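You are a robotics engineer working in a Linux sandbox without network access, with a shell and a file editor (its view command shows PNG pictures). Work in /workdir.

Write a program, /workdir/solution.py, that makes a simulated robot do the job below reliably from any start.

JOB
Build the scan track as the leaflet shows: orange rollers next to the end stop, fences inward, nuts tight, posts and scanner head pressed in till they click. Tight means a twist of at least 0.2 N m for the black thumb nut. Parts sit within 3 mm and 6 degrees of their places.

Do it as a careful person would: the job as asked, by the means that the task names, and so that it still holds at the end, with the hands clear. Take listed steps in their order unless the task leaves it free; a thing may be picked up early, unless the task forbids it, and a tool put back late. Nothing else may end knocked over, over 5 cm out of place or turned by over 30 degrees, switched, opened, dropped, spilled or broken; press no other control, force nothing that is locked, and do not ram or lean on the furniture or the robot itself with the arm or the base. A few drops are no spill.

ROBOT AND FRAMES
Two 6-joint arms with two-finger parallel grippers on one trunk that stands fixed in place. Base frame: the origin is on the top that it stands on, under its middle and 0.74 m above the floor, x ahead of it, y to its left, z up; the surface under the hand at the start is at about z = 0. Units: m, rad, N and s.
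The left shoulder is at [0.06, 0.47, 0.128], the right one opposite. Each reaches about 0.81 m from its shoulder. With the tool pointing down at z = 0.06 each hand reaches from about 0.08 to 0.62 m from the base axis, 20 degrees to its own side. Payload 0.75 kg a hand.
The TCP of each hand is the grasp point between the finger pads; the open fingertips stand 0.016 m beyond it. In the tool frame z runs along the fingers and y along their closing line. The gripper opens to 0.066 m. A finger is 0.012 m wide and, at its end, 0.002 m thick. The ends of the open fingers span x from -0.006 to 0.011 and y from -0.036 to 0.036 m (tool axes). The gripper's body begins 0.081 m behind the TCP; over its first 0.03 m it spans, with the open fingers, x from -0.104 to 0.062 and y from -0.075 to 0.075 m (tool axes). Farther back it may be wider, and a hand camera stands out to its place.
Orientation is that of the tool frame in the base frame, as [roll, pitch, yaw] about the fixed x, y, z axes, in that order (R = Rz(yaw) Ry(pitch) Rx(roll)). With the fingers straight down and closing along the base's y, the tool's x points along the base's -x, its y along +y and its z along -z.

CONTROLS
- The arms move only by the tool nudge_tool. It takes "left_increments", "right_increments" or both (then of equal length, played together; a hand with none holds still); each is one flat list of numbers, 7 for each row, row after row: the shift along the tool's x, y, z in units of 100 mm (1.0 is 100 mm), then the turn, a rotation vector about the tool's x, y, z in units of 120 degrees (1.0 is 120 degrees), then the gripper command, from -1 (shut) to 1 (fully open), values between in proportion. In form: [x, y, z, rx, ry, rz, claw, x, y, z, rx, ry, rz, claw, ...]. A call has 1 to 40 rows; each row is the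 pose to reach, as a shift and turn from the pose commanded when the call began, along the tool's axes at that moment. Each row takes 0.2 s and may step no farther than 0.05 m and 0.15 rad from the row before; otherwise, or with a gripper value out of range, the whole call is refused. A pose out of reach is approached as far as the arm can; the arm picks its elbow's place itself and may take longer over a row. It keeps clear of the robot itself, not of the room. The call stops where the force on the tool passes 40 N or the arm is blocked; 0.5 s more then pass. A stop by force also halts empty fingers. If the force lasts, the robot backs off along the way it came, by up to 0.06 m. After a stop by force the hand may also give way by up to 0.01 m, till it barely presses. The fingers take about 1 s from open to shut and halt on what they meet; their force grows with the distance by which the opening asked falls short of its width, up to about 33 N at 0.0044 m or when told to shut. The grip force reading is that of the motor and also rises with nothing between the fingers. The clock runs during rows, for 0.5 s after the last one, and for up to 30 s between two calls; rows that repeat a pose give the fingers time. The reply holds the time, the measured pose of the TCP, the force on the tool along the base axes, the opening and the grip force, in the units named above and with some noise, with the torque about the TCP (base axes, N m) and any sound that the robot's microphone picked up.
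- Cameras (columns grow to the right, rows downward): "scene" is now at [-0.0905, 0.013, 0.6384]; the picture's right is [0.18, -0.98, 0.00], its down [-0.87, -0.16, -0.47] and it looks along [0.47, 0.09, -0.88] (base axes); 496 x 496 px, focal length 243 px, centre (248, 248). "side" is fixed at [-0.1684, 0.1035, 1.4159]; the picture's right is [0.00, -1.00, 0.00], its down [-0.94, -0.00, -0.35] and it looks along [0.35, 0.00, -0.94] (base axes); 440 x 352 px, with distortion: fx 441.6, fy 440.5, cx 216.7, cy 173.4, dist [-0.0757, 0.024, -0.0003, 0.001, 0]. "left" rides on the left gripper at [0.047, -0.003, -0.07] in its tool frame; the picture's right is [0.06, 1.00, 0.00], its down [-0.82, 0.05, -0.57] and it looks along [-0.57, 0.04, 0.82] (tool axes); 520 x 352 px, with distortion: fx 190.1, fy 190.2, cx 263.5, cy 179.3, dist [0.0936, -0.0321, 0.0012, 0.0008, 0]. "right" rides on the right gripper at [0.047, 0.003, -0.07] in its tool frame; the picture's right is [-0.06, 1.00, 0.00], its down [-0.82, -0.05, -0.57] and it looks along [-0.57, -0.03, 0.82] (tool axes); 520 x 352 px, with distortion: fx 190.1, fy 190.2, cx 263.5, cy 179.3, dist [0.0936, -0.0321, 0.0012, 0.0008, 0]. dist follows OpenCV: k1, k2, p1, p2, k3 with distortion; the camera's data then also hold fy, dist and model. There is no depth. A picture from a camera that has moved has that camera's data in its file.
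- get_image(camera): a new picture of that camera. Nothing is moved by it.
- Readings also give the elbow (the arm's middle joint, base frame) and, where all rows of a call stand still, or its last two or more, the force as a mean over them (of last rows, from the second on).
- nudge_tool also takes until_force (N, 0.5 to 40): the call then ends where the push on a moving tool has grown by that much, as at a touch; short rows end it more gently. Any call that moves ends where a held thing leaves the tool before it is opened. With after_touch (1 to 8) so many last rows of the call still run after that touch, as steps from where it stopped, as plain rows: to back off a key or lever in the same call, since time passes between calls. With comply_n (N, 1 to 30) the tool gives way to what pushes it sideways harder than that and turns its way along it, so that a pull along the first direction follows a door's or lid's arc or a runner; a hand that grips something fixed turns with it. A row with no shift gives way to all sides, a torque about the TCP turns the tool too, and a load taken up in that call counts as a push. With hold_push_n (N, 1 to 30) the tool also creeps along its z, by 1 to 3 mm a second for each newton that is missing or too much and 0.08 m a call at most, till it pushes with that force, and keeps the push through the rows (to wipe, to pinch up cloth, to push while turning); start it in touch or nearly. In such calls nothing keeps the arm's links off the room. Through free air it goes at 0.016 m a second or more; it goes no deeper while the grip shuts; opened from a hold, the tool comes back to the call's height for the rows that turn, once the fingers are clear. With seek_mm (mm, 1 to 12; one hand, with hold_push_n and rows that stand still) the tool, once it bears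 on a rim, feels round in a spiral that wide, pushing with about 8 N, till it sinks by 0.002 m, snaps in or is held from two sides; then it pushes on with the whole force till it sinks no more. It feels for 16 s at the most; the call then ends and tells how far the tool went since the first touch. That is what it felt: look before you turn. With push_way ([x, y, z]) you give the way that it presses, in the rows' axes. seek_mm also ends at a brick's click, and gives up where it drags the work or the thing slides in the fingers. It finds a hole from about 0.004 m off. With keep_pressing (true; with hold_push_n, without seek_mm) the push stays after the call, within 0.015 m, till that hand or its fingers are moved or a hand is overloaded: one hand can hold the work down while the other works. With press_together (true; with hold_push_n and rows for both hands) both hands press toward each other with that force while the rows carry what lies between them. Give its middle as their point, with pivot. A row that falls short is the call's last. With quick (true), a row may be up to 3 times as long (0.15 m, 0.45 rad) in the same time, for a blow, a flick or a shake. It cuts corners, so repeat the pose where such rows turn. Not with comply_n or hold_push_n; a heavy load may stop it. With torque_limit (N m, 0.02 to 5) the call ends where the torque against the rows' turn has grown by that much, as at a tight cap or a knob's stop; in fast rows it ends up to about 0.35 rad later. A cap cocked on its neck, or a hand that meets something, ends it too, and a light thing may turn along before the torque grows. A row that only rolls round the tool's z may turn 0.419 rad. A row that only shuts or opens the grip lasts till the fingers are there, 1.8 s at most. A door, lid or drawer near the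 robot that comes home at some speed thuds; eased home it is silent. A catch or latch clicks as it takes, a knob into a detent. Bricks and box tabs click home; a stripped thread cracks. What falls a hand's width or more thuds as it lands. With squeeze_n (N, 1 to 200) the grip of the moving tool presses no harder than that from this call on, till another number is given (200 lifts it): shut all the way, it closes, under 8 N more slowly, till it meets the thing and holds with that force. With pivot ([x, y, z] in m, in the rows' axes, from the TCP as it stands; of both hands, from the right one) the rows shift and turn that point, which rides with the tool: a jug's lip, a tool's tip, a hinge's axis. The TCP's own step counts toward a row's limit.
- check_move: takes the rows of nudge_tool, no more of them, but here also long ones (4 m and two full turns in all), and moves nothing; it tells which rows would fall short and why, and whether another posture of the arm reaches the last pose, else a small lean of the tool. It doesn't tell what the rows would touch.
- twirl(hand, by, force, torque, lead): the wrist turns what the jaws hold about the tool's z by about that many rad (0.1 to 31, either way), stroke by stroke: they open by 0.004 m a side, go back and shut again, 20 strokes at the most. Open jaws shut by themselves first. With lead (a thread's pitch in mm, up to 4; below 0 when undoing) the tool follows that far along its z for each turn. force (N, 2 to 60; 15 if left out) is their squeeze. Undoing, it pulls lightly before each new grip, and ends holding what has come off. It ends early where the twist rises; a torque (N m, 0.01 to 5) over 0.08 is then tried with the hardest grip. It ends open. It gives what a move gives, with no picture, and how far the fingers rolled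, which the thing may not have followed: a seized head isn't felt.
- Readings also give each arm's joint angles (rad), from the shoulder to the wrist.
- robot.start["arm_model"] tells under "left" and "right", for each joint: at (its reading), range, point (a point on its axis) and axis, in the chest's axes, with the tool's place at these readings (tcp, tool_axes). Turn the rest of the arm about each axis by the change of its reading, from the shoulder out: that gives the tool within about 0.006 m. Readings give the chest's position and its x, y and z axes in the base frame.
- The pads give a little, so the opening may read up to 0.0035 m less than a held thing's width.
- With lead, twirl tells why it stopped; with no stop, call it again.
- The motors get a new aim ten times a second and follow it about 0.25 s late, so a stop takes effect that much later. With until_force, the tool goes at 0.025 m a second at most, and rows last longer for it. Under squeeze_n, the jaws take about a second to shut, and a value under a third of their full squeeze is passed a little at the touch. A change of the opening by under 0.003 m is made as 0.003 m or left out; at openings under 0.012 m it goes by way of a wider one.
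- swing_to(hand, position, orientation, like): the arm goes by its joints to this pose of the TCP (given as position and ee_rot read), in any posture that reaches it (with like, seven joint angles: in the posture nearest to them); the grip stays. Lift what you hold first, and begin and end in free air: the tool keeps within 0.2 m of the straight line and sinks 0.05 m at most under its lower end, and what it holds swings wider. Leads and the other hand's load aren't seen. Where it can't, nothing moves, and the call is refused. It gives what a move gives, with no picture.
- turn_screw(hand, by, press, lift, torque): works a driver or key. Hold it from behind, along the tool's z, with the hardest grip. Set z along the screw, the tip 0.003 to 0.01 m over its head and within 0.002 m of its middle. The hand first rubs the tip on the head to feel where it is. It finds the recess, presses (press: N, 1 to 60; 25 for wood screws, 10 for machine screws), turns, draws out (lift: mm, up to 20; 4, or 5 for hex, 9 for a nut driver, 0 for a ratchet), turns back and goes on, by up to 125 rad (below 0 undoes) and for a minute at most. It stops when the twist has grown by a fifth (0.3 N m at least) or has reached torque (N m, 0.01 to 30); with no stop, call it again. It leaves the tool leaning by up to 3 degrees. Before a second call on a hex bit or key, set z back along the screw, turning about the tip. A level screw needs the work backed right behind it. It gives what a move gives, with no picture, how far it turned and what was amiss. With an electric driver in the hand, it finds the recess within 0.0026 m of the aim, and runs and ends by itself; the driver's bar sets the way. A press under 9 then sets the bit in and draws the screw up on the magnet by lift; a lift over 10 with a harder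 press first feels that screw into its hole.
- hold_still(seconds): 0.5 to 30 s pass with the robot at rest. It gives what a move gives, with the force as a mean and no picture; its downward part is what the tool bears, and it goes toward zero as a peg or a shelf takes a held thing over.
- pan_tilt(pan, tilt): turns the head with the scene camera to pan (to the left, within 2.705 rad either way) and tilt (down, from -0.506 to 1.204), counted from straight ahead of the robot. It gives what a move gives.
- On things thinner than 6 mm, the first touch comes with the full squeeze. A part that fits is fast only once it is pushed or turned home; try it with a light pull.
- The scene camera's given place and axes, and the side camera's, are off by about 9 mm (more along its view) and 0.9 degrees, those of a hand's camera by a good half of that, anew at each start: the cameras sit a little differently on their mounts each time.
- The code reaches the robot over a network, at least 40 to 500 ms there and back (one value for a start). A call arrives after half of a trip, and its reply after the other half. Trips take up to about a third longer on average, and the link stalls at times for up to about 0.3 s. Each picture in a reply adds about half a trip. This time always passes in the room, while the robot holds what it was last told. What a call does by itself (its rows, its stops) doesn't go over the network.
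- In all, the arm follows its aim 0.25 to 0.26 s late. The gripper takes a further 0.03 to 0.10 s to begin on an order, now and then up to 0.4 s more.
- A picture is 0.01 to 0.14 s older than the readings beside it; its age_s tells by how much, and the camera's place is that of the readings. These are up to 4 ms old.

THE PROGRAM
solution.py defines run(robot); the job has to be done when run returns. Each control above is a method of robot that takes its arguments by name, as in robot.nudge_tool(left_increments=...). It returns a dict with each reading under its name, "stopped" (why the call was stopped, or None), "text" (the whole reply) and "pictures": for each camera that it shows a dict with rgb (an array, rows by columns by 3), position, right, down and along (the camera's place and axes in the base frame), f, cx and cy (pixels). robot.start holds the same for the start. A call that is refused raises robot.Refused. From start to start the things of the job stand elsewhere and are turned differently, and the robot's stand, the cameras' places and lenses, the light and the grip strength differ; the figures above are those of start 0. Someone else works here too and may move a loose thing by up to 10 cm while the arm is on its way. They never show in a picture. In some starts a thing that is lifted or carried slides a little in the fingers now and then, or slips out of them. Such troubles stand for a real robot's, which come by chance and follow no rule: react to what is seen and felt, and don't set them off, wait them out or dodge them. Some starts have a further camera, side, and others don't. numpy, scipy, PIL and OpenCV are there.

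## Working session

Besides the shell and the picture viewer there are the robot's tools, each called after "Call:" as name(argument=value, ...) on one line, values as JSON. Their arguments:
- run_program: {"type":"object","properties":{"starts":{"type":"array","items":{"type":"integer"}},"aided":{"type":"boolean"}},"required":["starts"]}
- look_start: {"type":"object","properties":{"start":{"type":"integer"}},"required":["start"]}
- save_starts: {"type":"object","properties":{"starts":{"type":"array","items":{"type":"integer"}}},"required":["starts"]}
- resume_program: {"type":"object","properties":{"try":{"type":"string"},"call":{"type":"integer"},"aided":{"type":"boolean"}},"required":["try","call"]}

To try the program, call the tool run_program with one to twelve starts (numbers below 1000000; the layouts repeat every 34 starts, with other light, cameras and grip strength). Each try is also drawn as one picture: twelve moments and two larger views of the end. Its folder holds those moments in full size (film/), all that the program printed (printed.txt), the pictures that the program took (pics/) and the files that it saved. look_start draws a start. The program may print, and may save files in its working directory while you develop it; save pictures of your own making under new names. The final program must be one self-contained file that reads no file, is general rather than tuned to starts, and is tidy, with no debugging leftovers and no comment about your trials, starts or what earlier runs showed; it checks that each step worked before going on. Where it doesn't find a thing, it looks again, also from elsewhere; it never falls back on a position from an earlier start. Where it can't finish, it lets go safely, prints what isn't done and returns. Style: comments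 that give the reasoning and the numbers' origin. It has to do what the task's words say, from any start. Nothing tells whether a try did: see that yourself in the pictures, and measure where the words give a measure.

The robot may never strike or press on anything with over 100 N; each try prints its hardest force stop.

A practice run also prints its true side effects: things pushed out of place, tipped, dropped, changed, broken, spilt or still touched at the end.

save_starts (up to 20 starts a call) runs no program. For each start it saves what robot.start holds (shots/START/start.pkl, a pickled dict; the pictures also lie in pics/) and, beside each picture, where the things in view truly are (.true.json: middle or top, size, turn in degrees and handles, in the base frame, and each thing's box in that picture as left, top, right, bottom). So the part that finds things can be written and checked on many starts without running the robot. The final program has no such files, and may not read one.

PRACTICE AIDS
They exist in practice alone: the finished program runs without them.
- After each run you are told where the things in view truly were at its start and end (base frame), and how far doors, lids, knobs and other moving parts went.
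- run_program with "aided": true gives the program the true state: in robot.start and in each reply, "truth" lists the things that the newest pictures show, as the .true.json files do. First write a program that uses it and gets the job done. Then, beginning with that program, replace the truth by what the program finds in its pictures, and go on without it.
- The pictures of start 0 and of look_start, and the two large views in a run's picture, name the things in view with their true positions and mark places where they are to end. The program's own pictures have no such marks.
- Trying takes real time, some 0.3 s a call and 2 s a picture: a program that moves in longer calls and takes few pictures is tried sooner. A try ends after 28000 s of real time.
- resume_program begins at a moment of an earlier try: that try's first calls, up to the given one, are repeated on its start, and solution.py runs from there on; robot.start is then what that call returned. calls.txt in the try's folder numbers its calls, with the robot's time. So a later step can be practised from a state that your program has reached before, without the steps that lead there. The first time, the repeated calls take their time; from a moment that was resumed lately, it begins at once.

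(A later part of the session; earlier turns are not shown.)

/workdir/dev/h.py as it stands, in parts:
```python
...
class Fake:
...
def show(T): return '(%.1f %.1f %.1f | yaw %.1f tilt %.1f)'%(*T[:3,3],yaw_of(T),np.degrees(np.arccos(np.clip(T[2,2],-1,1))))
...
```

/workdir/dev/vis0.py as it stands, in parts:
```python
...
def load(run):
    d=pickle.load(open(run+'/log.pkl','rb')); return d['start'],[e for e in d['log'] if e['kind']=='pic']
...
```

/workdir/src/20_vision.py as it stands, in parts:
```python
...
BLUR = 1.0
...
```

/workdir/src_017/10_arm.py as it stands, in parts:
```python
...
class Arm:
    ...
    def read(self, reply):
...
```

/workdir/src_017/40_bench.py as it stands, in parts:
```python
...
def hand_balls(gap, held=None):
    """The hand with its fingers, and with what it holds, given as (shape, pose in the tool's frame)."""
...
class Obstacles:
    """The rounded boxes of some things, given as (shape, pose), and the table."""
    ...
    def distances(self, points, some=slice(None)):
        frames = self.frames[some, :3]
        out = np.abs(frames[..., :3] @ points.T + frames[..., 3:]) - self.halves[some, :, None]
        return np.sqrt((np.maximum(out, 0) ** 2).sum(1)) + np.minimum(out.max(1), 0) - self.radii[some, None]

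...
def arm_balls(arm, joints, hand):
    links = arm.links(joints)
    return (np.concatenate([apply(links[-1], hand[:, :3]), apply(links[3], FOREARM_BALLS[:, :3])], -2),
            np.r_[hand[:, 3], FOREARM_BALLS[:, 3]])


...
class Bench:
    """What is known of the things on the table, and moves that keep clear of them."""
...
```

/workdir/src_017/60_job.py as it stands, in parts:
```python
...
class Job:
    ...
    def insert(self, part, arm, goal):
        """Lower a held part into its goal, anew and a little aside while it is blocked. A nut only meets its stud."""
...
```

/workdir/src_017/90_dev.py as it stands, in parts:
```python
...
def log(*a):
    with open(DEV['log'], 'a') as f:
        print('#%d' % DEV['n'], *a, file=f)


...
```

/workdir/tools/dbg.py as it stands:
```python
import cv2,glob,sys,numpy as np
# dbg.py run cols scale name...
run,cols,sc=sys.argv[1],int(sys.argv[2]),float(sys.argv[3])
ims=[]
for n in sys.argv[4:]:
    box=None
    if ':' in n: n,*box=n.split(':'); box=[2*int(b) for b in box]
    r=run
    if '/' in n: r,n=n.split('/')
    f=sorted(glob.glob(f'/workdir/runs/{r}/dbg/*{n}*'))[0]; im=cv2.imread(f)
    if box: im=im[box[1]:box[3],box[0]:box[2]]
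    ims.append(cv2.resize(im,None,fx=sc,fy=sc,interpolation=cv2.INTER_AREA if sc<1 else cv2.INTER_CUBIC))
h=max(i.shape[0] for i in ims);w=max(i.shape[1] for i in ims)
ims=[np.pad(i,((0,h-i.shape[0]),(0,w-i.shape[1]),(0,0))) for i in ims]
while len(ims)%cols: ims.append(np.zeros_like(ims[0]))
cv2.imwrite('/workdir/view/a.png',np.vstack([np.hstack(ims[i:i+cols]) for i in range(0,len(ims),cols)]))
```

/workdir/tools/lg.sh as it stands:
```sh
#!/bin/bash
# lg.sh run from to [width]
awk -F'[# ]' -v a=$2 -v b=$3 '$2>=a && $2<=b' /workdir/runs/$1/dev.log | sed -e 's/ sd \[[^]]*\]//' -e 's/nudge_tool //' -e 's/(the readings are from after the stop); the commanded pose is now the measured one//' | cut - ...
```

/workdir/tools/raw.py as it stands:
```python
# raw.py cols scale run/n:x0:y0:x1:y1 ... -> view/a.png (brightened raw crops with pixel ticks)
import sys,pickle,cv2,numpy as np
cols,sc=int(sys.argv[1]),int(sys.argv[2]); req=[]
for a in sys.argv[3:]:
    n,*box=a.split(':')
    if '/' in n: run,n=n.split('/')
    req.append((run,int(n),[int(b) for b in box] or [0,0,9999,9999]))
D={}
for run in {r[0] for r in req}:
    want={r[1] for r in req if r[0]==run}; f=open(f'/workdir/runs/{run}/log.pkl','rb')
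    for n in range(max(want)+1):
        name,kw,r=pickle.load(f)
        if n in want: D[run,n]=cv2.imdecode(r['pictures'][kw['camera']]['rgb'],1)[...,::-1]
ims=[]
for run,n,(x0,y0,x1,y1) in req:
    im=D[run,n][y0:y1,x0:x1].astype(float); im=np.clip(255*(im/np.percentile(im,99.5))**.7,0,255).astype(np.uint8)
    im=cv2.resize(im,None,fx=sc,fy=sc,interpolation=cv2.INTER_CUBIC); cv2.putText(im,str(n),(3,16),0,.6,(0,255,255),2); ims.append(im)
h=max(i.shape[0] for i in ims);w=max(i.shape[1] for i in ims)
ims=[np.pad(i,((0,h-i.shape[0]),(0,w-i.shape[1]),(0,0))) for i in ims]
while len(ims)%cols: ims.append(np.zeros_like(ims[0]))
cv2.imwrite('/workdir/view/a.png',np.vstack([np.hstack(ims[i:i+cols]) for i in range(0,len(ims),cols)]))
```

```bash
cd /workdir && tools/lg.sh 017_start1 1342 1379 170 | head -50; python3 tools/raw.py 3 1 017_start1/1346 1348 1350 1353 1356 1358 1360 1363 1366 2>&1 | tail -1; ls runs/017_start1/ runs/017_start1/film
```

```text
#1342 CHECKPOINT post real 2220 s
#1342 PLAN post left cost 3.3 final True (468.4 -15.7 103.7|yaw 134.6 tilt 154.8) (224.0 331.9 117.5|yaw 95.9 tilt 155.1)
#1345   fit stand (468.6 -78.2 0.6|yaw 0.3 tilt 0.2) moved [0.7 -0.1 1.1|0.1 -0.1 0.8] score 0.46 [0.58 0.46 0.57] col 0.45
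#1345   fit post (468.6 -16.5 21.4|yaw 0.3 tilt 0.1) moved [0.3 -0.4 1.5|0.1 0.0 0.0] score 0.31 [0.45 0.48 0.31] col 0.07
#1345   fit post (468.5 -16.4 21.7|yaw 0.3 tilt 0.1) moved [0.2 -0.2 1.8|0.1 -0.1 0.0] score 0.31 [0.46 0.48 0.31] col 0.07
#1348   fit stand (468.3 -78.1 0.9|yaw 0.4 tilt 0.1) moved [-0.3 0.1 0.3|0.1 -0.0 0.1] score 0.43 [0.56 0.43 0.55] col 0.38
#1348   fit post (468.3 -16.4 21.7|yaw 0.4 tilt 0.1) moved [0.1 0.1 -0.2|-0.1 -0.0 -0.0] score 0.19 [0.46 0.48 0.19] col 0.09
#1348   fit post (468.4 -16.5 21.8|yaw 0.4 tilt 0.3) moved [0.2 -0.0 -0.1|-0.3 -0.1 -0.0] score 0.20 [0.47 0.48 0.2 ] col 0.09
#1348 TROUBLE a post is not where it was
#1351   fit post (466.8 -17.6 22.3|yaw 0.4 tilt 0.3) moved [-1.4 -1.1 0.4|-0.2 0.4 -0.0] score 0.30 [0.33 0.37 0.3 ] col 0.94
#1351   detect post 1 (417.3 -85.8 14.7|yaw -170.0 tilt 0.6) 0.24
#1351 PLAN post left cost 4.9 final True (417.9 -85.1 99.7|yaw 130.3 tilt 149.9) (224.0 331.9 117.5|yaw 95.9 tilt 150.1)
#1354   fit post (420.5 -79.0 13.8|yaw -170.0 tilt 0.7) moved [-4.3 -6.1 -0.8|0.1 -0.0 0.0] score 0.09 [0.09 0.1  0.16] col 0.05
#1354   fit post (419.2 -88.1 21.0|yaw -170.3 tilt 8.7) moved [-1.5 2.6 6.3|-6.2 7.0 -0.0] score 0.09 [0.09 0.09 0.31] col 0.20
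#1354 TROUBLE a post is not where it was
#1357   fit post (404.2 -86.0 16.0|yaw -170.0 tilt 10.3) moved [13.0 -2.0 1.3|-0.9 10.8 -0.0] score 0.23 [0.28 0.23 0.32] col 1.00
#1357   detect post 1
#1359   fit post (406.1 -89.2 16.3|yaw -170.3 tilt 9.1) moved [11.6 1.4 1.5|-4.2 8.7 0.0] score 0.31 [0.36 0.31 0.33] col 0.83
#1359   detect post 1
#1361   fit post (417.0 -89.5 14.3|yaw -170.0 tilt 4.6) moved [0.9 3.7 -0.4|-4.9 0.7 0.0] score 0.23 [0.23 0.24 0.31] col 0.77
#1361   detect post 1 (410.9 -102.1 15.0|yaw 91.7 tilt 0.6) 0.24
#1361 PLAN post left cost 6.2 final True (411.4 -101.5 100.0|yaw 122.1 tilt 144.8) (224.0 331.9 117.5|yaw 96.0 tilt 145.1)
#1364   fit post (400.5 -105.1 14.6|yaw 91.7 tilt 0.6) moved [-2.7 10.5 -0.4|0.0 0.0 0.0] score 0.07 [0.1  0.07 0.33] col 0.07
#1364   fit post (401.6 -108.6 10.7|yaw 91.7 tilt 2.9) moved [-6.2 9.4 -4.4|2.1 -2.0 0.0] score 0.09 [0.11 0.09 0.34] col 0.05
#1364 TROUBLE a post is not where it was
#1367   fit post (403.3 -100.1 14.9|yaw 91.7 tilt 6.0) moved [2.3 7.5 -0.1|-1.5 5.5 -0.0] score 0.29 [0.29 0.32 0.31] col 0.98
#1367   detect post 1
#1369   fit post (398.2 -101.4 16.3|yaw 91.7 tilt 7.3) moved [1.1 12.7 1.3|-7.6 0.4 0.0] score 0.30 [0.37 0.32 0.3 ] col 1.00
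#1369   detect post 1 (440.6 -82.9 15.2|yaw -78.0 tilt 0.5) 0.21
#1369 PLAN post left cost 6.2 final True (440.5 -83.6 100.2|yaw 116.9 tilt 145.4) (224.0 331.9 117.5|yaw 96.0 tilt 145.1)
#1372   fit post (448.7 -102.7 17.6|yaw -78.0 tilt 0.6) moved [21.1 3.8 2.6|0.1 0.1 -0.0] score 0.22 [0.22 0.23 0.22] col 0.14
#1372   fit post (445.1 -96.1 22.2|yaw -78.0 tilt 0.6) moved [13.9 1.7 7.1|0.2 -0.0 -0.0] score 0.18 [0.19 0.23 0.18] col 0.11
#1372 PLAN post left cost 8.4 final True (448.5 -103.6 102.6|yaw 116.7 tilt 140.5) (224.0 331.9 117.5|yaw 96.0 tilt 140.1)
#1374   fit post (449.8 -102.0 15.7|yaw -77.9 tilt 0.5) moved [-0.5 1.2 -1.9|-0.2 -0.1 0.0] score 0.14 [0.23 0.27 0.14] col 0.02
#1374   fit post (452.3 -115.6 24.7|yaw -78.5 tilt 9.4) moved [13.3 0.8 7.2|-4.1 8.0 -0.3] score 0.23 [0.23 0.27 0.27] col 0.12
#1374 PLAN post left cost 14.7 final True (460.6 -126.9 108.5|yaw 118.5 tilt 134.3) (224.0 331.9 117.5|yaw -174.2 tilt 125.0)
#1376   fit post (460.2 -126.8 23.7|yaw -79.5 tilt 9.6) moved [12.5 5.4 1.3|0.3 0.2 -1.0] score 0.23 [0.23 0.28 0.34] col 0.09
#1376   fit post (459.8 -123.5 24.3|yaw -78.3 tilt 11.6) moved [9.1 5.7 1.4|0.4 2.5 0.4] score 0.21 [0.21 0.31 0.33] col 0.07
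#1376 PLAN post right cost 15.7 final False (468.1 -138.5 107.5|yaw 130.5 tilt 169.4) (467.8 -16.1 105.4|yaw -134.6 tilt 160.0)
#1379   fit post (467.7 -139.9 24.3|yaw -80.9 tilt 9.6) moved [14.0 4.8 3.1|0.4 0.2 -1.3] score 0.07 [0.23 0.31 0.07] col 0.22
#1379   fit post (466.6 -137.9 20.4|yaw -79.3 tilt 2.2) moved [12.5 4.4 -1.1|2.9 -6.8 -0.0] score 0.26 [0.29 0.38 0.26] col 0.35
#1379 TROUBLE the post does not stay put
#1379 PLAN post left cost 15.1 final True (468.5 -140.1 105.4|yaw 120.3 tilt 129.9) (224.0 331.9 117.5|yaw 96.0 tilt 130.1)
KeyError: 'camera'
runs/017_start1/:
calls.txt
cases.pkl
ck
dbg
dev.log
film
film.png
log.pkl
pics
printed.txt
solution.py

runs/017_start1/film:
00_0s.png
01_55s.png
02_112s.png
03_191s.png
04_308s.png
05_479s.png
06_732s.png
07_901s.png
08_1108s.png
09_1364s.png
10_1769s.png
11_2139s.png
```

```bash
cd /workdir && python3 tools/dbg.py 017_start1 3 0.5 1345_post_0 1348_post_0 1351_post_0 1354_post_0 1372_post_0 1379_post_1 1426_post_0 1428_post_0 1434_post_0; tools/lg.sh 017_start1 1423 1445 170 | head -30
```

```text
#1423 CHECKPOINT post real 2400 s
#1423 PLAN post right cost 2.7 final True (468.4 -140.5 105.3|yaw -49.3 tilt 162.1) (191.1 121.0 115.4|yaw 50.7 tilt 159.6)
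#1426   fit post (467.2 -137.7 20.1|yaw -79.3 tilt 2.2) moved [-0.0 0.7 -0.3|-0.0 0.0 -0.0] score 0.12 [0.12 0.2  0.27] col 0.01
#1426   fit post (467.0 -125.5 21.8|yaw -79.2 tilt 6.0) moved [-12.1 2.7 1.0|1.0 -8.0 -0.0] score 0.23 [0.32 0.23 0.39] col 0.14
#1426 PLAN post right cost 2.4 final True (465.2 -116.8 106.3|yaw 100.8 tilt 166.0) (191.1 121.0 115.4|yaw 50.7 tilt 159.6)
#1428   fit post (471.4 -106.2 22.4|yaw -79.6 tilt 6.3) moved [-18.0 7.9 2.5|-0.1 -0.3 -0.4] score 0.26 [0.32 0.26 0.32] col 0.36
#1428   fit post (468.5 -112.7 20.9|yaw -79.2 tilt 9.4) moved [-12.3 3.8 0.4|-2.0 -3.2 0.0] score 0.16 [0.25 0.16 0.33] col 0.30
#1428 PLAN post right cost 2.4 final True (469.6 -97.1 106.9|yaw 100.4 tilt 166.3) (191.1 121.0 115.4|yaw 50.7 tilt 159.6)
#1430   fit post (474.5 -97.6 22.4|yaw -79.9 tilt 6.5) moved [-7.8 4.7 0.8|-0.1 -0.2 -0.3] score 0.18 [0.27 0.18 0.28] col 0.29
#1430   fit post (473.8 -102.6 25.0|yaw -79.6 tilt 8.9) moved [-2.8 3.1 2.8|-0.8 -2.6 -0.0] score 0.30 [0.37 0.3  0.32] col 0.51
#1433   fit post (475.4 -92.6 24.3|yaw -79.7 tilt 9.0) moved [-9.5 3.4 0.8|-0.1 -0.1 -0.2] score 0.17 [0.25 0.17 0.27] col 0.37
#1433   fit post (473.4 -101.3 19.9|yaw -79.5 tilt 12.9) moved [-2.1 -0.1 -4.8|-1.6 -3.8 0.0] score 0.27 [0.4  0.27 0.32] col 0.35
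#1434 PLAN post right cost 2.7 final True (473.4 -82.3 102.8|yaw 85.6 tilt 167.8) (191.1 121.0 115.4|yaw 35.6 tilt 154.7)
#1436   fit post (475.4 -103.3 20.5|yaw -79.7 tilt 13.0) moved [2.4 1.7 0.1|-0.1 -0.0 -0.3] score 0.19 [0.32 0.19 0.27] col 0.52
#1436   fit post (469.9 -103.4 23.6|yaw -79.5 tilt 13.4) moved [2.2 -3.9 3.1|-2.6 0.2 -0.0] score 0.25 [0.38 0.25 0.31] col 0.54
#1438   fit post (472.6 -100.7 22.8|yaw -79.7 tilt 13.5) moved [-2.3 3.2 -0.0|-0.1 -0.1 -0.3] score 0.15 [0.26 0.15 0.26] col 0.30
#1438   fit post (470.6 -105.0 19.5|yaw -79.3 tilt 15.4) moved [0.7 0.7 -4.2|-1.1 -1.6 0.0] score 0.28 [0.35 0.28 0.33] col 0.54
#1439   pick 24 [ 0.3  -0.23 -1.33] [-6.5 -4.9 -0.6]
#1441   pick 10 [-1.07 -0.21 -1.44] [-4.1 -3.9 -0.7]
#1442   pick 0 [-0.93  0.46  0.79] [-1.3 -1.3  1.1]
#1443   closed 0.0 22.9 [0.9 -1.8 1.4|0.0 -0.0 -0.3] [0.87 0.53 1.34]
#1443 TROUBLE the fingers missed the postTraceback (most recent call last):
  File "/workdir/tools/dbg.py", line 10, in <module>
    f=sorted(glob.glob(f'/workdir/runs/{r}/dbg/*{n}*'))[0]; im=cv2.imread(f)
      ~~~~~~~~~~~~~~~~~~~~~~~~~~~~~~~~~~~~~~~~~~~~~~~~~^^^
IndexError: list index out of range
```

View /workdir/view/a.png

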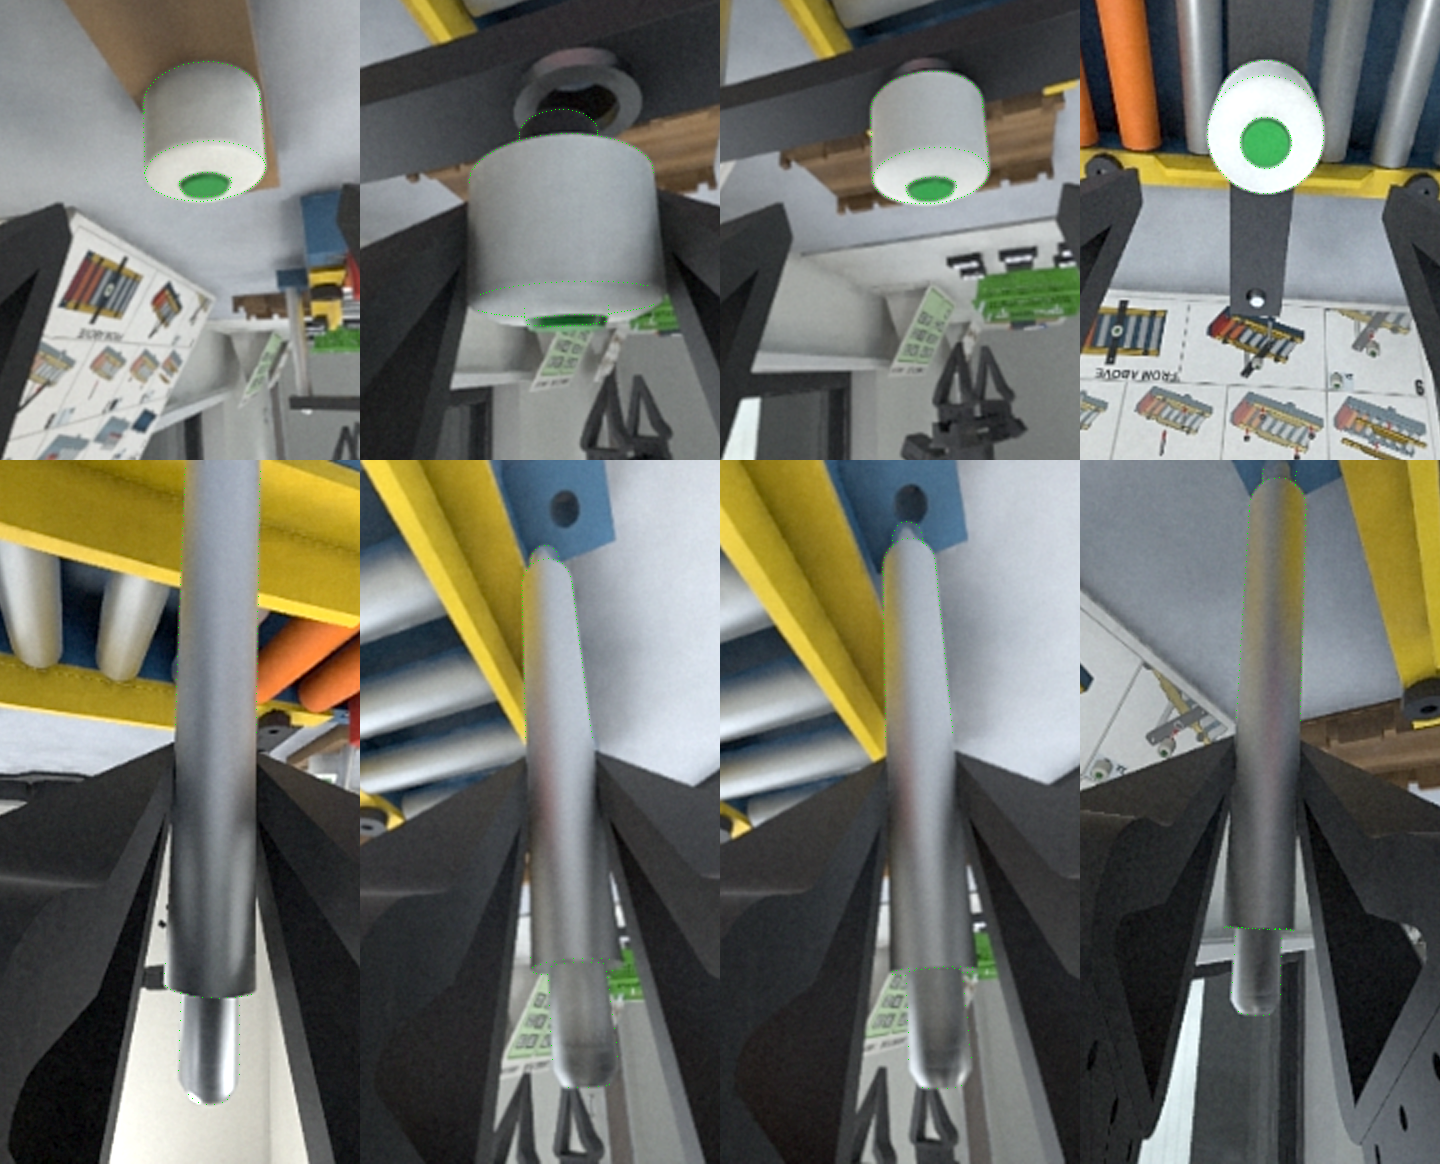

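```bash
cd /workdir && python3 tools/dbg.py 017_start1 3 0.5 1345_post 1348_post 1351_post 1354_post 1372_post 1379_post 1426_post 1428_post 1430_post
```

```text
(no output)
```

View /workdir/view/a.png

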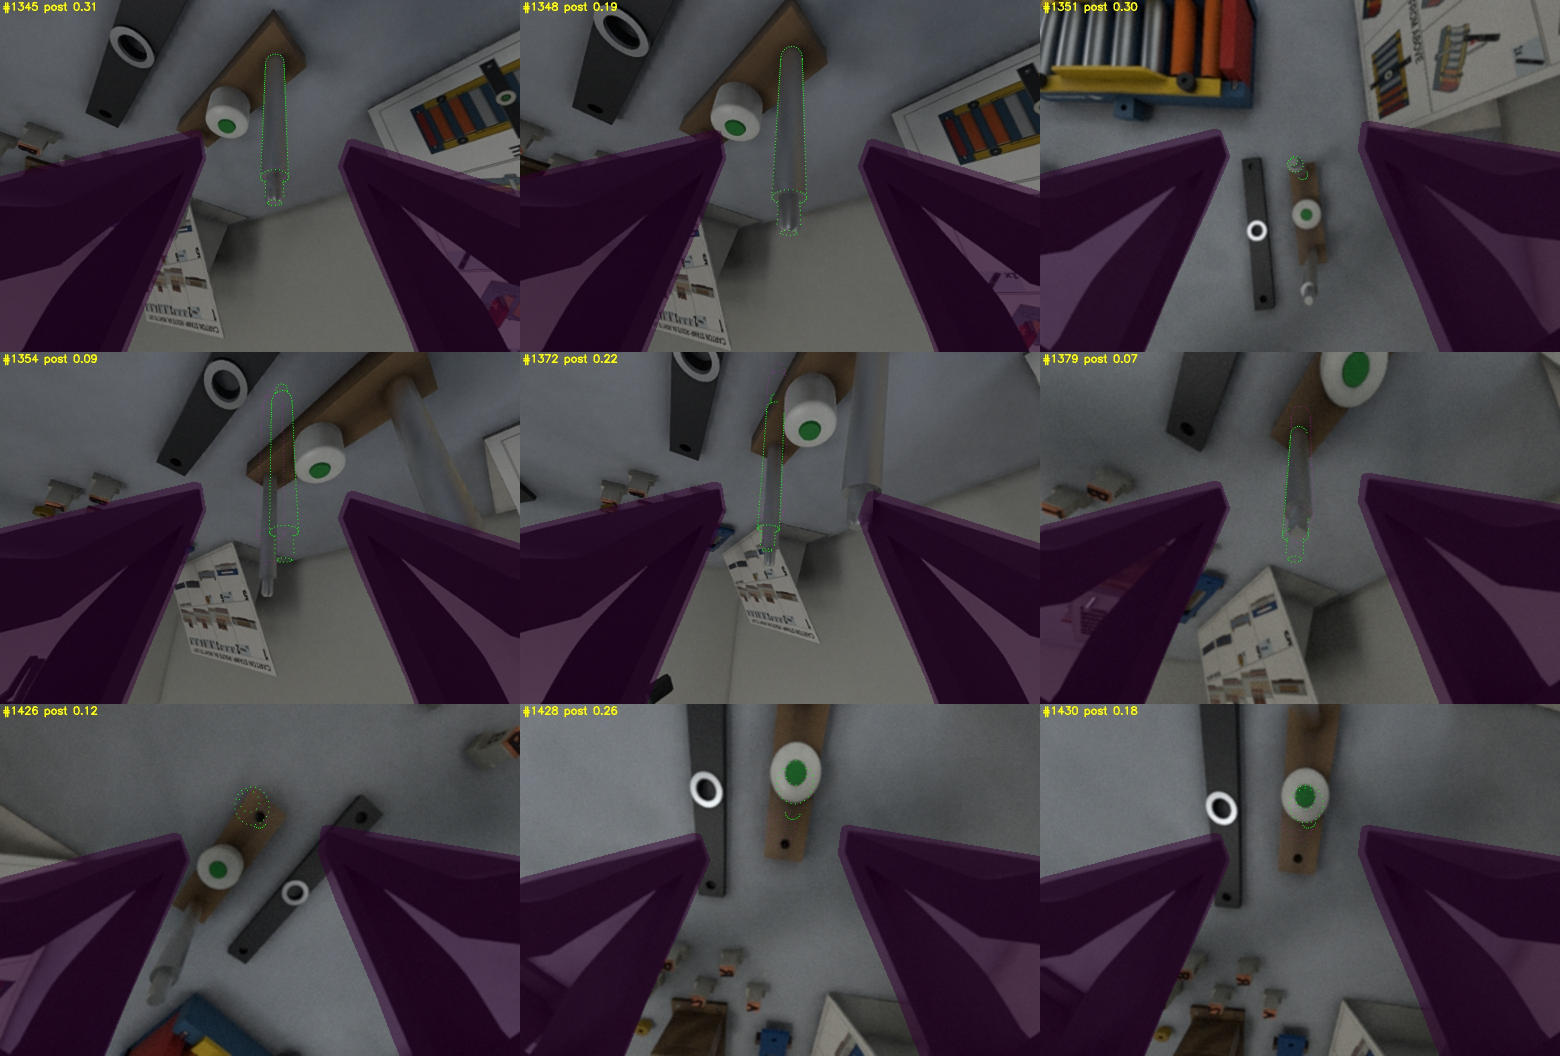

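```bash
cd /workdir
tools/lg.sh 017_start10 508 545 170 | grep -v "  pick"; echo; tools/lg.sh 017_start50 615 650 170 | grep -v "  pick"
```

```text
#510   fit nut (149.9 -73.7 -0.2|yaw 0.0 tilt 0.1) moved [0.4 -0.2 0.2|-0.0 -0.0 0.0] score 0.55 [0.55 0.66 0.55] col 1.00
#513   fit nut (149.8 -73.8 -0.2|yaw -0.0 tilt 0.1) moved [-0.1 -0.0 0.1|-0.0 -0.1 -0.0] score 0.53 [0.53 0.65 0.56] col 0.99
#517   closed 24.8 28.2 [1.3 0.5 0.1|-0.2 0.1 0.1] [0.24 1.1  2.48]
#518   lifted 24.8 [-0.3 -0.1 -1.6]
#520   fit frame (299.6 136.6 5.7|yaw -90.1 tilt 0.0) moved [-0.3 0.6 0.3|0.0 -0.0 0.2] score 0.48 [0.48 0.51 0.61] col 0.08
#520   fit nut (375.1 31.1 72.5|yaw 74.4 tilt 0.7) moved [1.4 0.1 0.3|-0.1 -0.2 -0.0] score 0.60 [0.6  0.65 0.62] col 0.82
#524   over [-1.96 -0.08 -0.52] [-1.4  0.6 -2.1]
#525 TROUBLE the nut has left the fingers
#526 STOPPED stopped in row 1 (left hand): the held thing left the tool; the commanded pose is now the measured one
#532   fit nut (149.8 -73.8 -0.2|yaw -0.0 tilt 0.1) moved [-0.0 0.0 -0.0|-0.0 0.0 0.0] score 0.00 [0. 0. 0.] col 0.00
#532   detect nut 1 (465.1 103.1 -0.6|yaw -125.1 tilt 0.0) 0.67
#532 PLAN nut left cost 0.5 final True (465.1 103.1 19.4|yaw 54.9 tilt 180.0) (375.4 31.5 70.7|yaw -105.1 tilt 180.0)
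#534   fit nut (465.1 102.8 -0.3|yaw -125.1 tilt 0.0) moved [0.2 0.2 0.3|-0.0 -0.0 -0.0] score 0.56 [0.61 0.67 0.56] col 0.96
#536   fit nut (465.0 102.7 0.1|yaw -125.1 tilt 0.1) moved [0.2 -0.1 0.4|-0.0 -0.0 0.0] score 0.62 [0.65 0.68 0.62] col 0.97
#540   closed 23.3 28.5 [0.8 -0.5 0.9|0.2 0.0 0.0] [ 0.16 -0.28  2.84]
#541   lifted 23.3 [ 0.  -0.2 -2.1]
#544   fit frame (299.6 136.9 5.5|yaw -90.3 tilt 0.1) moved [-0.3 0.0 -0.2|0.1 0.0 -0.2] score 0.51 [0.51 0.59 0.63] col 0.06
#544   fit nut (376.3 33.5 75.7|yaw 75.1 tilt 0.9) moved [0.2 0.2 1.1|0.2 -0.5 -0.0] score 0.58 [0.58 0.61 0.61] col 0.78

#615 STOPPED stopped in row 38 (left hand): the torque grew by the amount asked; the commanded pose is now the measured one
#615   stroke 38.3 False -0.26 23.2 [ 1.6 -0.1  1.3]
#616   tighten 2.664 0.32 23.2
#617   tighten 2.711 0.32 23.2
#618   tighten 2.759 0.37 23.2
#619   tighten 2.813 0.41 23.2
#620   tighten 2.863 0.37 23.6
#621   tighten 2.913 0.41 23.8
#629   regrip [ 0.22  0.47 -4.67] 31.0 [-1.91  0.95  0.05]
#629 TROUBLE the fingers missed a nut on its stud
#633 PLAN nut left cost 11.4 final False (436.7 54.0 77.4|yaw -103.9 tilt 179.7) None
#635   fit frame (358.0 157.4 5.0|yaw -88.9 tilt 0.3) moved [0.0 -0.2 -0.2|0.0 -0.0 0.0] score 0.51 [0.55 0.66 0.51] col 0.15
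#635   fit nut (435.6 52.6 55.2|yaw -88.9 tilt 0.3) moved [1.3 -0.7 -2.0|0.0 0.1 -0.0] score 0.43 [0.43 0.5  0.46] col 0.76
#637   fit frame (358.0 157.4 5.1|yaw -88.9 tilt 0.4) moved [-0.0 -0.0 0.1|-0.0 -0.0 0.0] score 0.51 [0.51 0.7  0.54] col 0.12
#637   fit nut (436.0 54.0 51.2|yaw -88.9 tilt 0.4) moved [-0.0 -0.3 0.5|-0.0 0.1 -0.0] score 0.56 [0.56 0.6  0.56] col 0.90
#649   regrip [ 0.21  1.09 -1.06] 23.6 [ 3.87 -4.47 -0.3 ]
#650 STOPPED stopped in row 3 (left hand): the torque grew by the amount asked; the commanded pose is now the measured one
#650   stroke 38.4 False -0.46 23.4 [ 2.4 -1.7  1.7]
```

```bash
cd /workdir && tools/lg.sh 017_start9 585 628 190 | grep -v "  pick"; echo; tools/lg.sh 017_start31 575 600 190 | grep -v "  pick"
```

```text
#589   regrip [-0.92  0.29  0.62] 24.1 [ 3.22  2.18 -0.33]
#590 STOPPED stopped in row 38 (right hand): the torque grew by the amount asked; the commanded pose is now the measured one
#590   stroke 38.4 False -0.32 23.2 [-0.1  0.6  1.1]
#591   tighten 2.627 0.30 23.2
#592   tighten 2.674 0.38 23.2
#593   tighten 2.719 0.43 23.2
#597 CHECKPOINT nut real 1209 s
#597 PLAN nut right cost 15.1 final False (144.0 -385.1 20.2|yaw -131.6 tilt 160.0) (200.0 -275.0 20.0|yaw -15.0 tilt 160.0)
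#600   fit nut (144.9 -383.7 0.5|yaw -146.6 tilt 0.1) moved [-1.5 -0.7 0.3|-0.1 -0.0 0.0] score 0.37 [0.66 0.63 0.37] col 0.84
#600   fit nut (145.2 -383.1 0.9|yaw -146.6 tilt 3.1) moved [-2.2 -1.0 0.7|-1.5 2.7 -0.0] score 0.40 [0.65 0.67 0.4 ] col 0.86
#602   fit nut (144.7 -383.5 0.4|yaw -146.6 tilt 0.1) moved [0.1 -0.3 -0.1|-0.0 -0.1 0.0] score 0.42 [0.61 0.62 0.42] col 0.83
#605 TEXT right hand out of reach, approached as far as the arm can: row 1 (row 1: the arm would meet the robot's body; short by 0.009 m and 0.0 rad)
#605 TROUBLE the right hand met something: out of reach
#609 PLAN nut right cost 20.3 final False (144.7 -383.5 20.4|yaw -116.6 tilt 160.0) (200.0 -275.0 20.0|yaw -15.0 tilt 160.0)
#612   fit nut (144.7 -383.3 0.4|yaw -146.6 tilt 0.2) moved [-0.1 -0.1 0.0|-0.1 0.0 -0.0] score 0.38 [0.64 0.65 0.38] col 0.83
#612   fit nut (144.5 -383.0 0.5|yaw -146.6 tilt 2.3) moved [-0.2 -0.5 0.1|-2.2 0.4 0.0] score 0.40 [0.63 0.68 0.4 ] col 0.83
#614   fit nut (144.8 -383.7 0.6|yaw -146.6 tilt 0.3) moved [0.1 0.4 0.2|-0.0 -0.1 0.0] score 0.42 [0.62 0.64 0.42] col 0.83
#618   closed 23.2 24.5 [0.1 0.0 0.1|0.1 -0.0 0.3] [0.48 1.71 3.44]
#619   lifted 23.2 [ 1.  -0.7 -4. ]
#620 TEXT right hand out of reach, approached as far as the arm can: row 2 (row 2: the arm would meet the robot's body; short by 0.003 m and 0.0 rad)
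#620 TROUBLE the right arm was stopped on its way: out of reach
#621 SET DOWN nut cost 15.4 (144.8 -383.7 0.6|yaw -146.6 tilt 0.3)
#624   fit nut (146.2 -379.5 25.5|yaw 63.6 tilt 2.9) moved [0.1 1.1 -0.3|0.0 -2.0 -0.0] score 0.51 [0.63 0.52 0.51] col 0.78
#626   over [-0.55 -0.24 -0.08] [ 0.7 -0.5  0.9]
#627   down 0.0 [0.75 0.78 0.06] [0.1 2.1 4.2]
#628   down -4.0 [ 0.61  0.77 -1.22] [-2.1  0.5 21. ]

#577   regrip [-0.26 -0.17 -0.89] 24.5 [-1.48 -1.15  5.04]
#578   stroke 32.8 True 0.08 23.2 [2.  2.9 3.1]
#584   regrip [ 0.65  0.44 -0.18] 23.6 [-3.38 -2.34  1.53]
#585 STOPPED stopped in row 39 (right hand): the torque grew by the amount asked; the commanded pose is now the measured one
#585   stroke 38.4 False -0.27 22.9 [-2.5  0.2 -1.8]
#586   tighten 2.743 0.32 22.9
#587   tighten 2.790 0.36 22.9
#588   tighten 2.834 0.34 23.2
#589   tighten 2.887 0.43 23.2
#592 STOPPED stopped in row 6 (right hand): the arm was blocked (hand on something outside); the commanded pose is now the measured one
#592 TROUBLE the right arm cannot reach on in a straight line
#596 PLAN nut right cost 13.9 final False (433.4 -47.1 76.2|yaw -14.5 tilt 179.9) None
#599   fit frame (356.6 56.9 3.9|yaw -89.4 tilt 0.2) moved [0.3 0.3 -0.1|-0.0 -0.0 0.1] score 0.46 [0.46 0.46 0.57] col 0.08
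#599   fit nut (434.3 -47.8 53.5|yaw -89.4 tilt 0.2) moved [0.5 0.5 -2.6|-0.0 0.0 0.0] score 0.37 [0.43 0.42 0.37] col 0.95
#599   fit nut (433.5 -47.3 51.0|yaw -89.4 tilt 1.9) moved [-0.0 -0.3 -5.1|-1.3 1.2 0.0] score 0.42 [0.55 0.45 0.42] col 0.95
```

```bash
cd /workdir && cat > dev/t_body.py <<'E'
import sys; sys.path.insert(0,'dev')
from h import *
import re
for run in [r.split('/')[-1] for r in sorted(glob.glob('runs/01[4-9]_*'))]:
    if not os.path.exists(f'runs/{run}/dev.log'): continue
    ns=[int(m[1]) for m in re.finditer(r"#(\d+) (?:TEXT.*(?:robot's body|other arm|itself)|STOPPED.*blocked)",open(f'runs/{run}/dev.log').read())]
    if not ns: continue
    with open(f'runs/{run}/log.pkl','rb') as f:
        start=pickle.load(f)[2]; b=Bench(Fake(start)); n=0
        while n<max(ns):
            name,kw,r=pickle.load(f); n+=1
            if n in ns or n+1 in ns:
                if not isinstance(r,dict) or 'left_position' not in r: continue
                for a in b.arms:
                    a.read(r)
                    if a.hand+'_increments' in kw:
                        c,rad=arm_balls(a,a.joints,hand_balls(a.gap)); O=Obstacles([(b.trunk,np.eye(4))]); d=O.distances(c)-rad
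                        i,j=np.unravel_index(d.argmin(),d.shape)
                        print(run,n,a.hand,show(a.pose),a.joints,'nearest %.0f block %d ball'%(d.min(),i),c[j],rad[j],a.force,r['stopped'],[l for l in r['text'].splitlines() if 'reach' in l])
E
python3 dev/t_body.py
```

```text
017_start31 592 right (437.1 -47.2 62.4 | yaw 140.4 tilt 179.4) [ 0.85  0.86  0.77 -0.01  1.51  1.54] nearest 198 block 15 ball [ 236.27 -271.24  279.41] 42.0 [-5.1 -3.5 -0.6] stopped in row 6 (right hand): the arm was blocked (hand on something outside); the commanded pose is now the measured one []
017_start9 604 right (143.6 -368.6 29.2 | yaw -138.1 tilt 162.0) [ 0.79 -0.26  2.62  0.07  1.09  0.02] nearest 9 block 14 ball [ 144.95 -391.36   16.13] 0.0 [ 1.2 -0.1  1.8] None []
017_start9 605 right (143.1 -369.4 28.4 | yaw -138.1 tilt 162.0) [ 0.79 -0.26  2.63  0.07  1.08  0.02] nearest 9 block 14 ball [ 144.45 -392.16   15.33] 0.0 [1.1 0.8 1.1] None ["right hand out of reach, approached as far as the arm can: row 1 (row 1: the arm would meet the robot's body; short by 0.009 m and 0.0 rad)"]
017_start9 619 right (140.2 -372.7 42.8 | yaw -123.2 tilt 163.2) [ 0.86 -0.34  2.62  0.01  1.15 -0.13] nearest 12 block 14 ball [ 141.67 -390.2    29.67] 0.0 [ 1.  -0.7 -4. ] None []
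017_start9 620 right (141.8 -373.2 72.7 | yaw -122.5 tilt 163.9) [ 0.86 -0.43  2.57  0.01  1.29 -0.14] nearest 19 block 15 ball [ 128.05 -401.24  157.33] 15.0 [ 3.7  2.9 -3. ] None ["right hand out of reach, approached as far as the arm can: row 2 (row 2: the arm would meet the robot's body; short by 0.003 m and 0.0 rad)"]
```

```bash
cd /workdir && grep -H "RESULT beam\|RESULT post\|RESULT scanner" runs/01[57]_*/dev.log | cut -c6-120; ls runs/017_start26; head -c 1500 runs/017_start26/calls.txt; tail -c 600 runs/017_start26/printed.txt
```

```text
015_start0/dev.log:#673 RESULT post [0.1 -0.9 1.6|0.0 0.1 0.0]
015_start0/dev.log:#716 RESULT post [-0.2 -0.2 2.3|0.2 0.1 -0.0]
015_start0/dev.log:#806 RESULT beam [0.1 -0.6 -0.9|0.0 0.1 -0.1]
015_start2/dev.log:#738 RESULT post [-0.7 0.3 1.3|0.2 -0.0 -0.0]
017_start1/dev.log:#1407 RESULT post [0.4 1.6 1.4|-0.0 -0.1 -0.0]
017_start10/dev.log:#742 RESULT post [0.8 -0.3 3.6|-0.2 -0.1 -0.0]
017_start10/dev.log:#785 RESULT post [-0.1 0.5 2.0|-0.3 0.1 -0.0]
017_start10/dev.log:#848 RESULT beam [1.3 0.4 1.3|-0.0 -0.1 -0.1]
017_start10/dev.log:#877 RESULT scanner head [-1.3 -0.8 5.3|0.0 -0.0 0.0]
017_start26/dev.log:#698 RESULT post [-0.9 -1.1 3.2|0.1 0.1 -0.0]
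017_start26/dev.log:#745 RESULT post [1.2 -1.0 3.8|0.3 -0.3 0.0]
017_start26/dev.log:#829 RESULT beam [-2.8 -2.2 0.8|0.0 -0.4 0.4]
017_start26/dev.log:#878 RESULT scanner head [-0.3 0.3 7.2|-0.3 -0.2 0.0]
017_start3/dev.log:#733 RESULT post [0.1 -0.6 2.7|0.2 -0.1 0.0]
017_start3/dev.log:#789 RESULT post [0.3 0.2 2.8|0.3 -0.1 0.0]
017_start3/dev.log:#836 RESULT beam [-0.9 0.8 1.3|-0.0 -0.3 -0.1]
017_start3/dev.log:#864 RESULT scanner head [-0.8 -0.8 4.6|0.1 -0.0 -0.0]
017_start31/dev.log:#741 RESULT post [-0.4 -0.4 3.5|0.4 -0.1 0.0]
017_start50/dev.log:#774 RESULT post [-0.1 -0.2 1.6|0.2 0.0 0.0]
017_start50/dev.log:#852 RESULT post [0.8 -0.7 1.2|-0.1 0.3 -0.0]
017_start50/dev.log:#917 RESULT beam [0.7 -0.1 1.8|0.0 -0.2 0.1]
017_start50/dev.log:#983 RESULT scanner head [-0.4 0.2 10.2|-0.0 0.1 0.0]
017_start9/dev.log:#755 RESULT post [0.1 -0.1 2.4|0.1 -0.0 0.0]
017_start9/dev.log:#804 RESULT post [0.2 -0.5 3.0|0.0 0.0 0.0]
017_start9/dev.log:#850 RESULT beam [-0.3 0.1 0.9|-0.0 -0.2 -0.0]
017_start9/dev.log:#875 RESULT scanner head [-2.6 -0.3 6.7|0.1 -0.5 0.0]
calls.txt
cases.pkl
ck
dbg
dev.log
film
film.png
log.pkl
pics
printed.txt
solution.py
1 0.8 s swing_to
2 4.3 s nudge_tool
3 5.2 s swing_to
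4 8.1 s nudge_tool
5 9.4 s pan_tilt
6 9.6 s get_image
7 20.9 s nudge_tool
8 21.1 s get_image
9 28.7 s nudge_tool
10 28.9 s get_image
11 33.1 s nudge_tool
12 33.3 s get_image
13 37.1 s nudge_tool
14 37.3 s get_image
15 44.7 s nudge_tool
16 44.9 s get_image
17 48.7 s nudge_tool
18 48.9 s get_image
19 53.5 s nudge_tool
20 53.7 s get_image
21 57.4 s nudge_tool
22 57.5 s get_image
23 62.6 s nudge_tool
24 66.5 s nudge_tool
25 66.7 s get_image
26 75.2 s nudge_tool
27 75.4 s get_image
28 80.0 s nudge_tool
29 80.2 s get_image
30 83.9 s nudge_tool
31 84.0 s get_image
32 89.3 s nudge_tool
33 89.5 s get_image
34 98.3 s nudge_tool
35 98.5 s get_image
36 101.5 s nudge_tool
37 101.7 s get_image
38 106.2 s nudge_tool
39 106.4 s get_image
40 113.8 s nudge_tool
41 115.0 s pan_tilt
42 115.2 s get_image
43 116.9 s pan_tilt
44 117.1 s get_image
45 129.4 s nudge_tool
46 129.6 s get_image
47 131.7 s nudge_tool
48 131.8 s get_image
49 133.5 s nudge_tool
50 134.8 s nudge_tool
51 135.9 s nudge_tool
52 137.2 s nudge_tool
53 138.6 s nudge_tool
54 144.8 s nudge_tool
55 145.0 s get_image
56 147.0 s nudge_tool
57 148.1 s nudge_tool
58 149.2 s nudge_tool
59 150.3 s nudge_tool
60 151.4 s nudge_tool
61 152.5 s nudge_tool
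62 153.6 s nudge_tool
63 153.8 s get_image
64 155.6 s nudge_tool
65 156.9 s nudge_tool
66 158.4 s nudge_tool
67 159.9 s nudge_tool
68 160.1 s get_image
69 164.2 s nudge_tool
70 164.4 s get_image
71 166.5 s nudge_tool
72 166.7 s get_image
73the scan track is built
```

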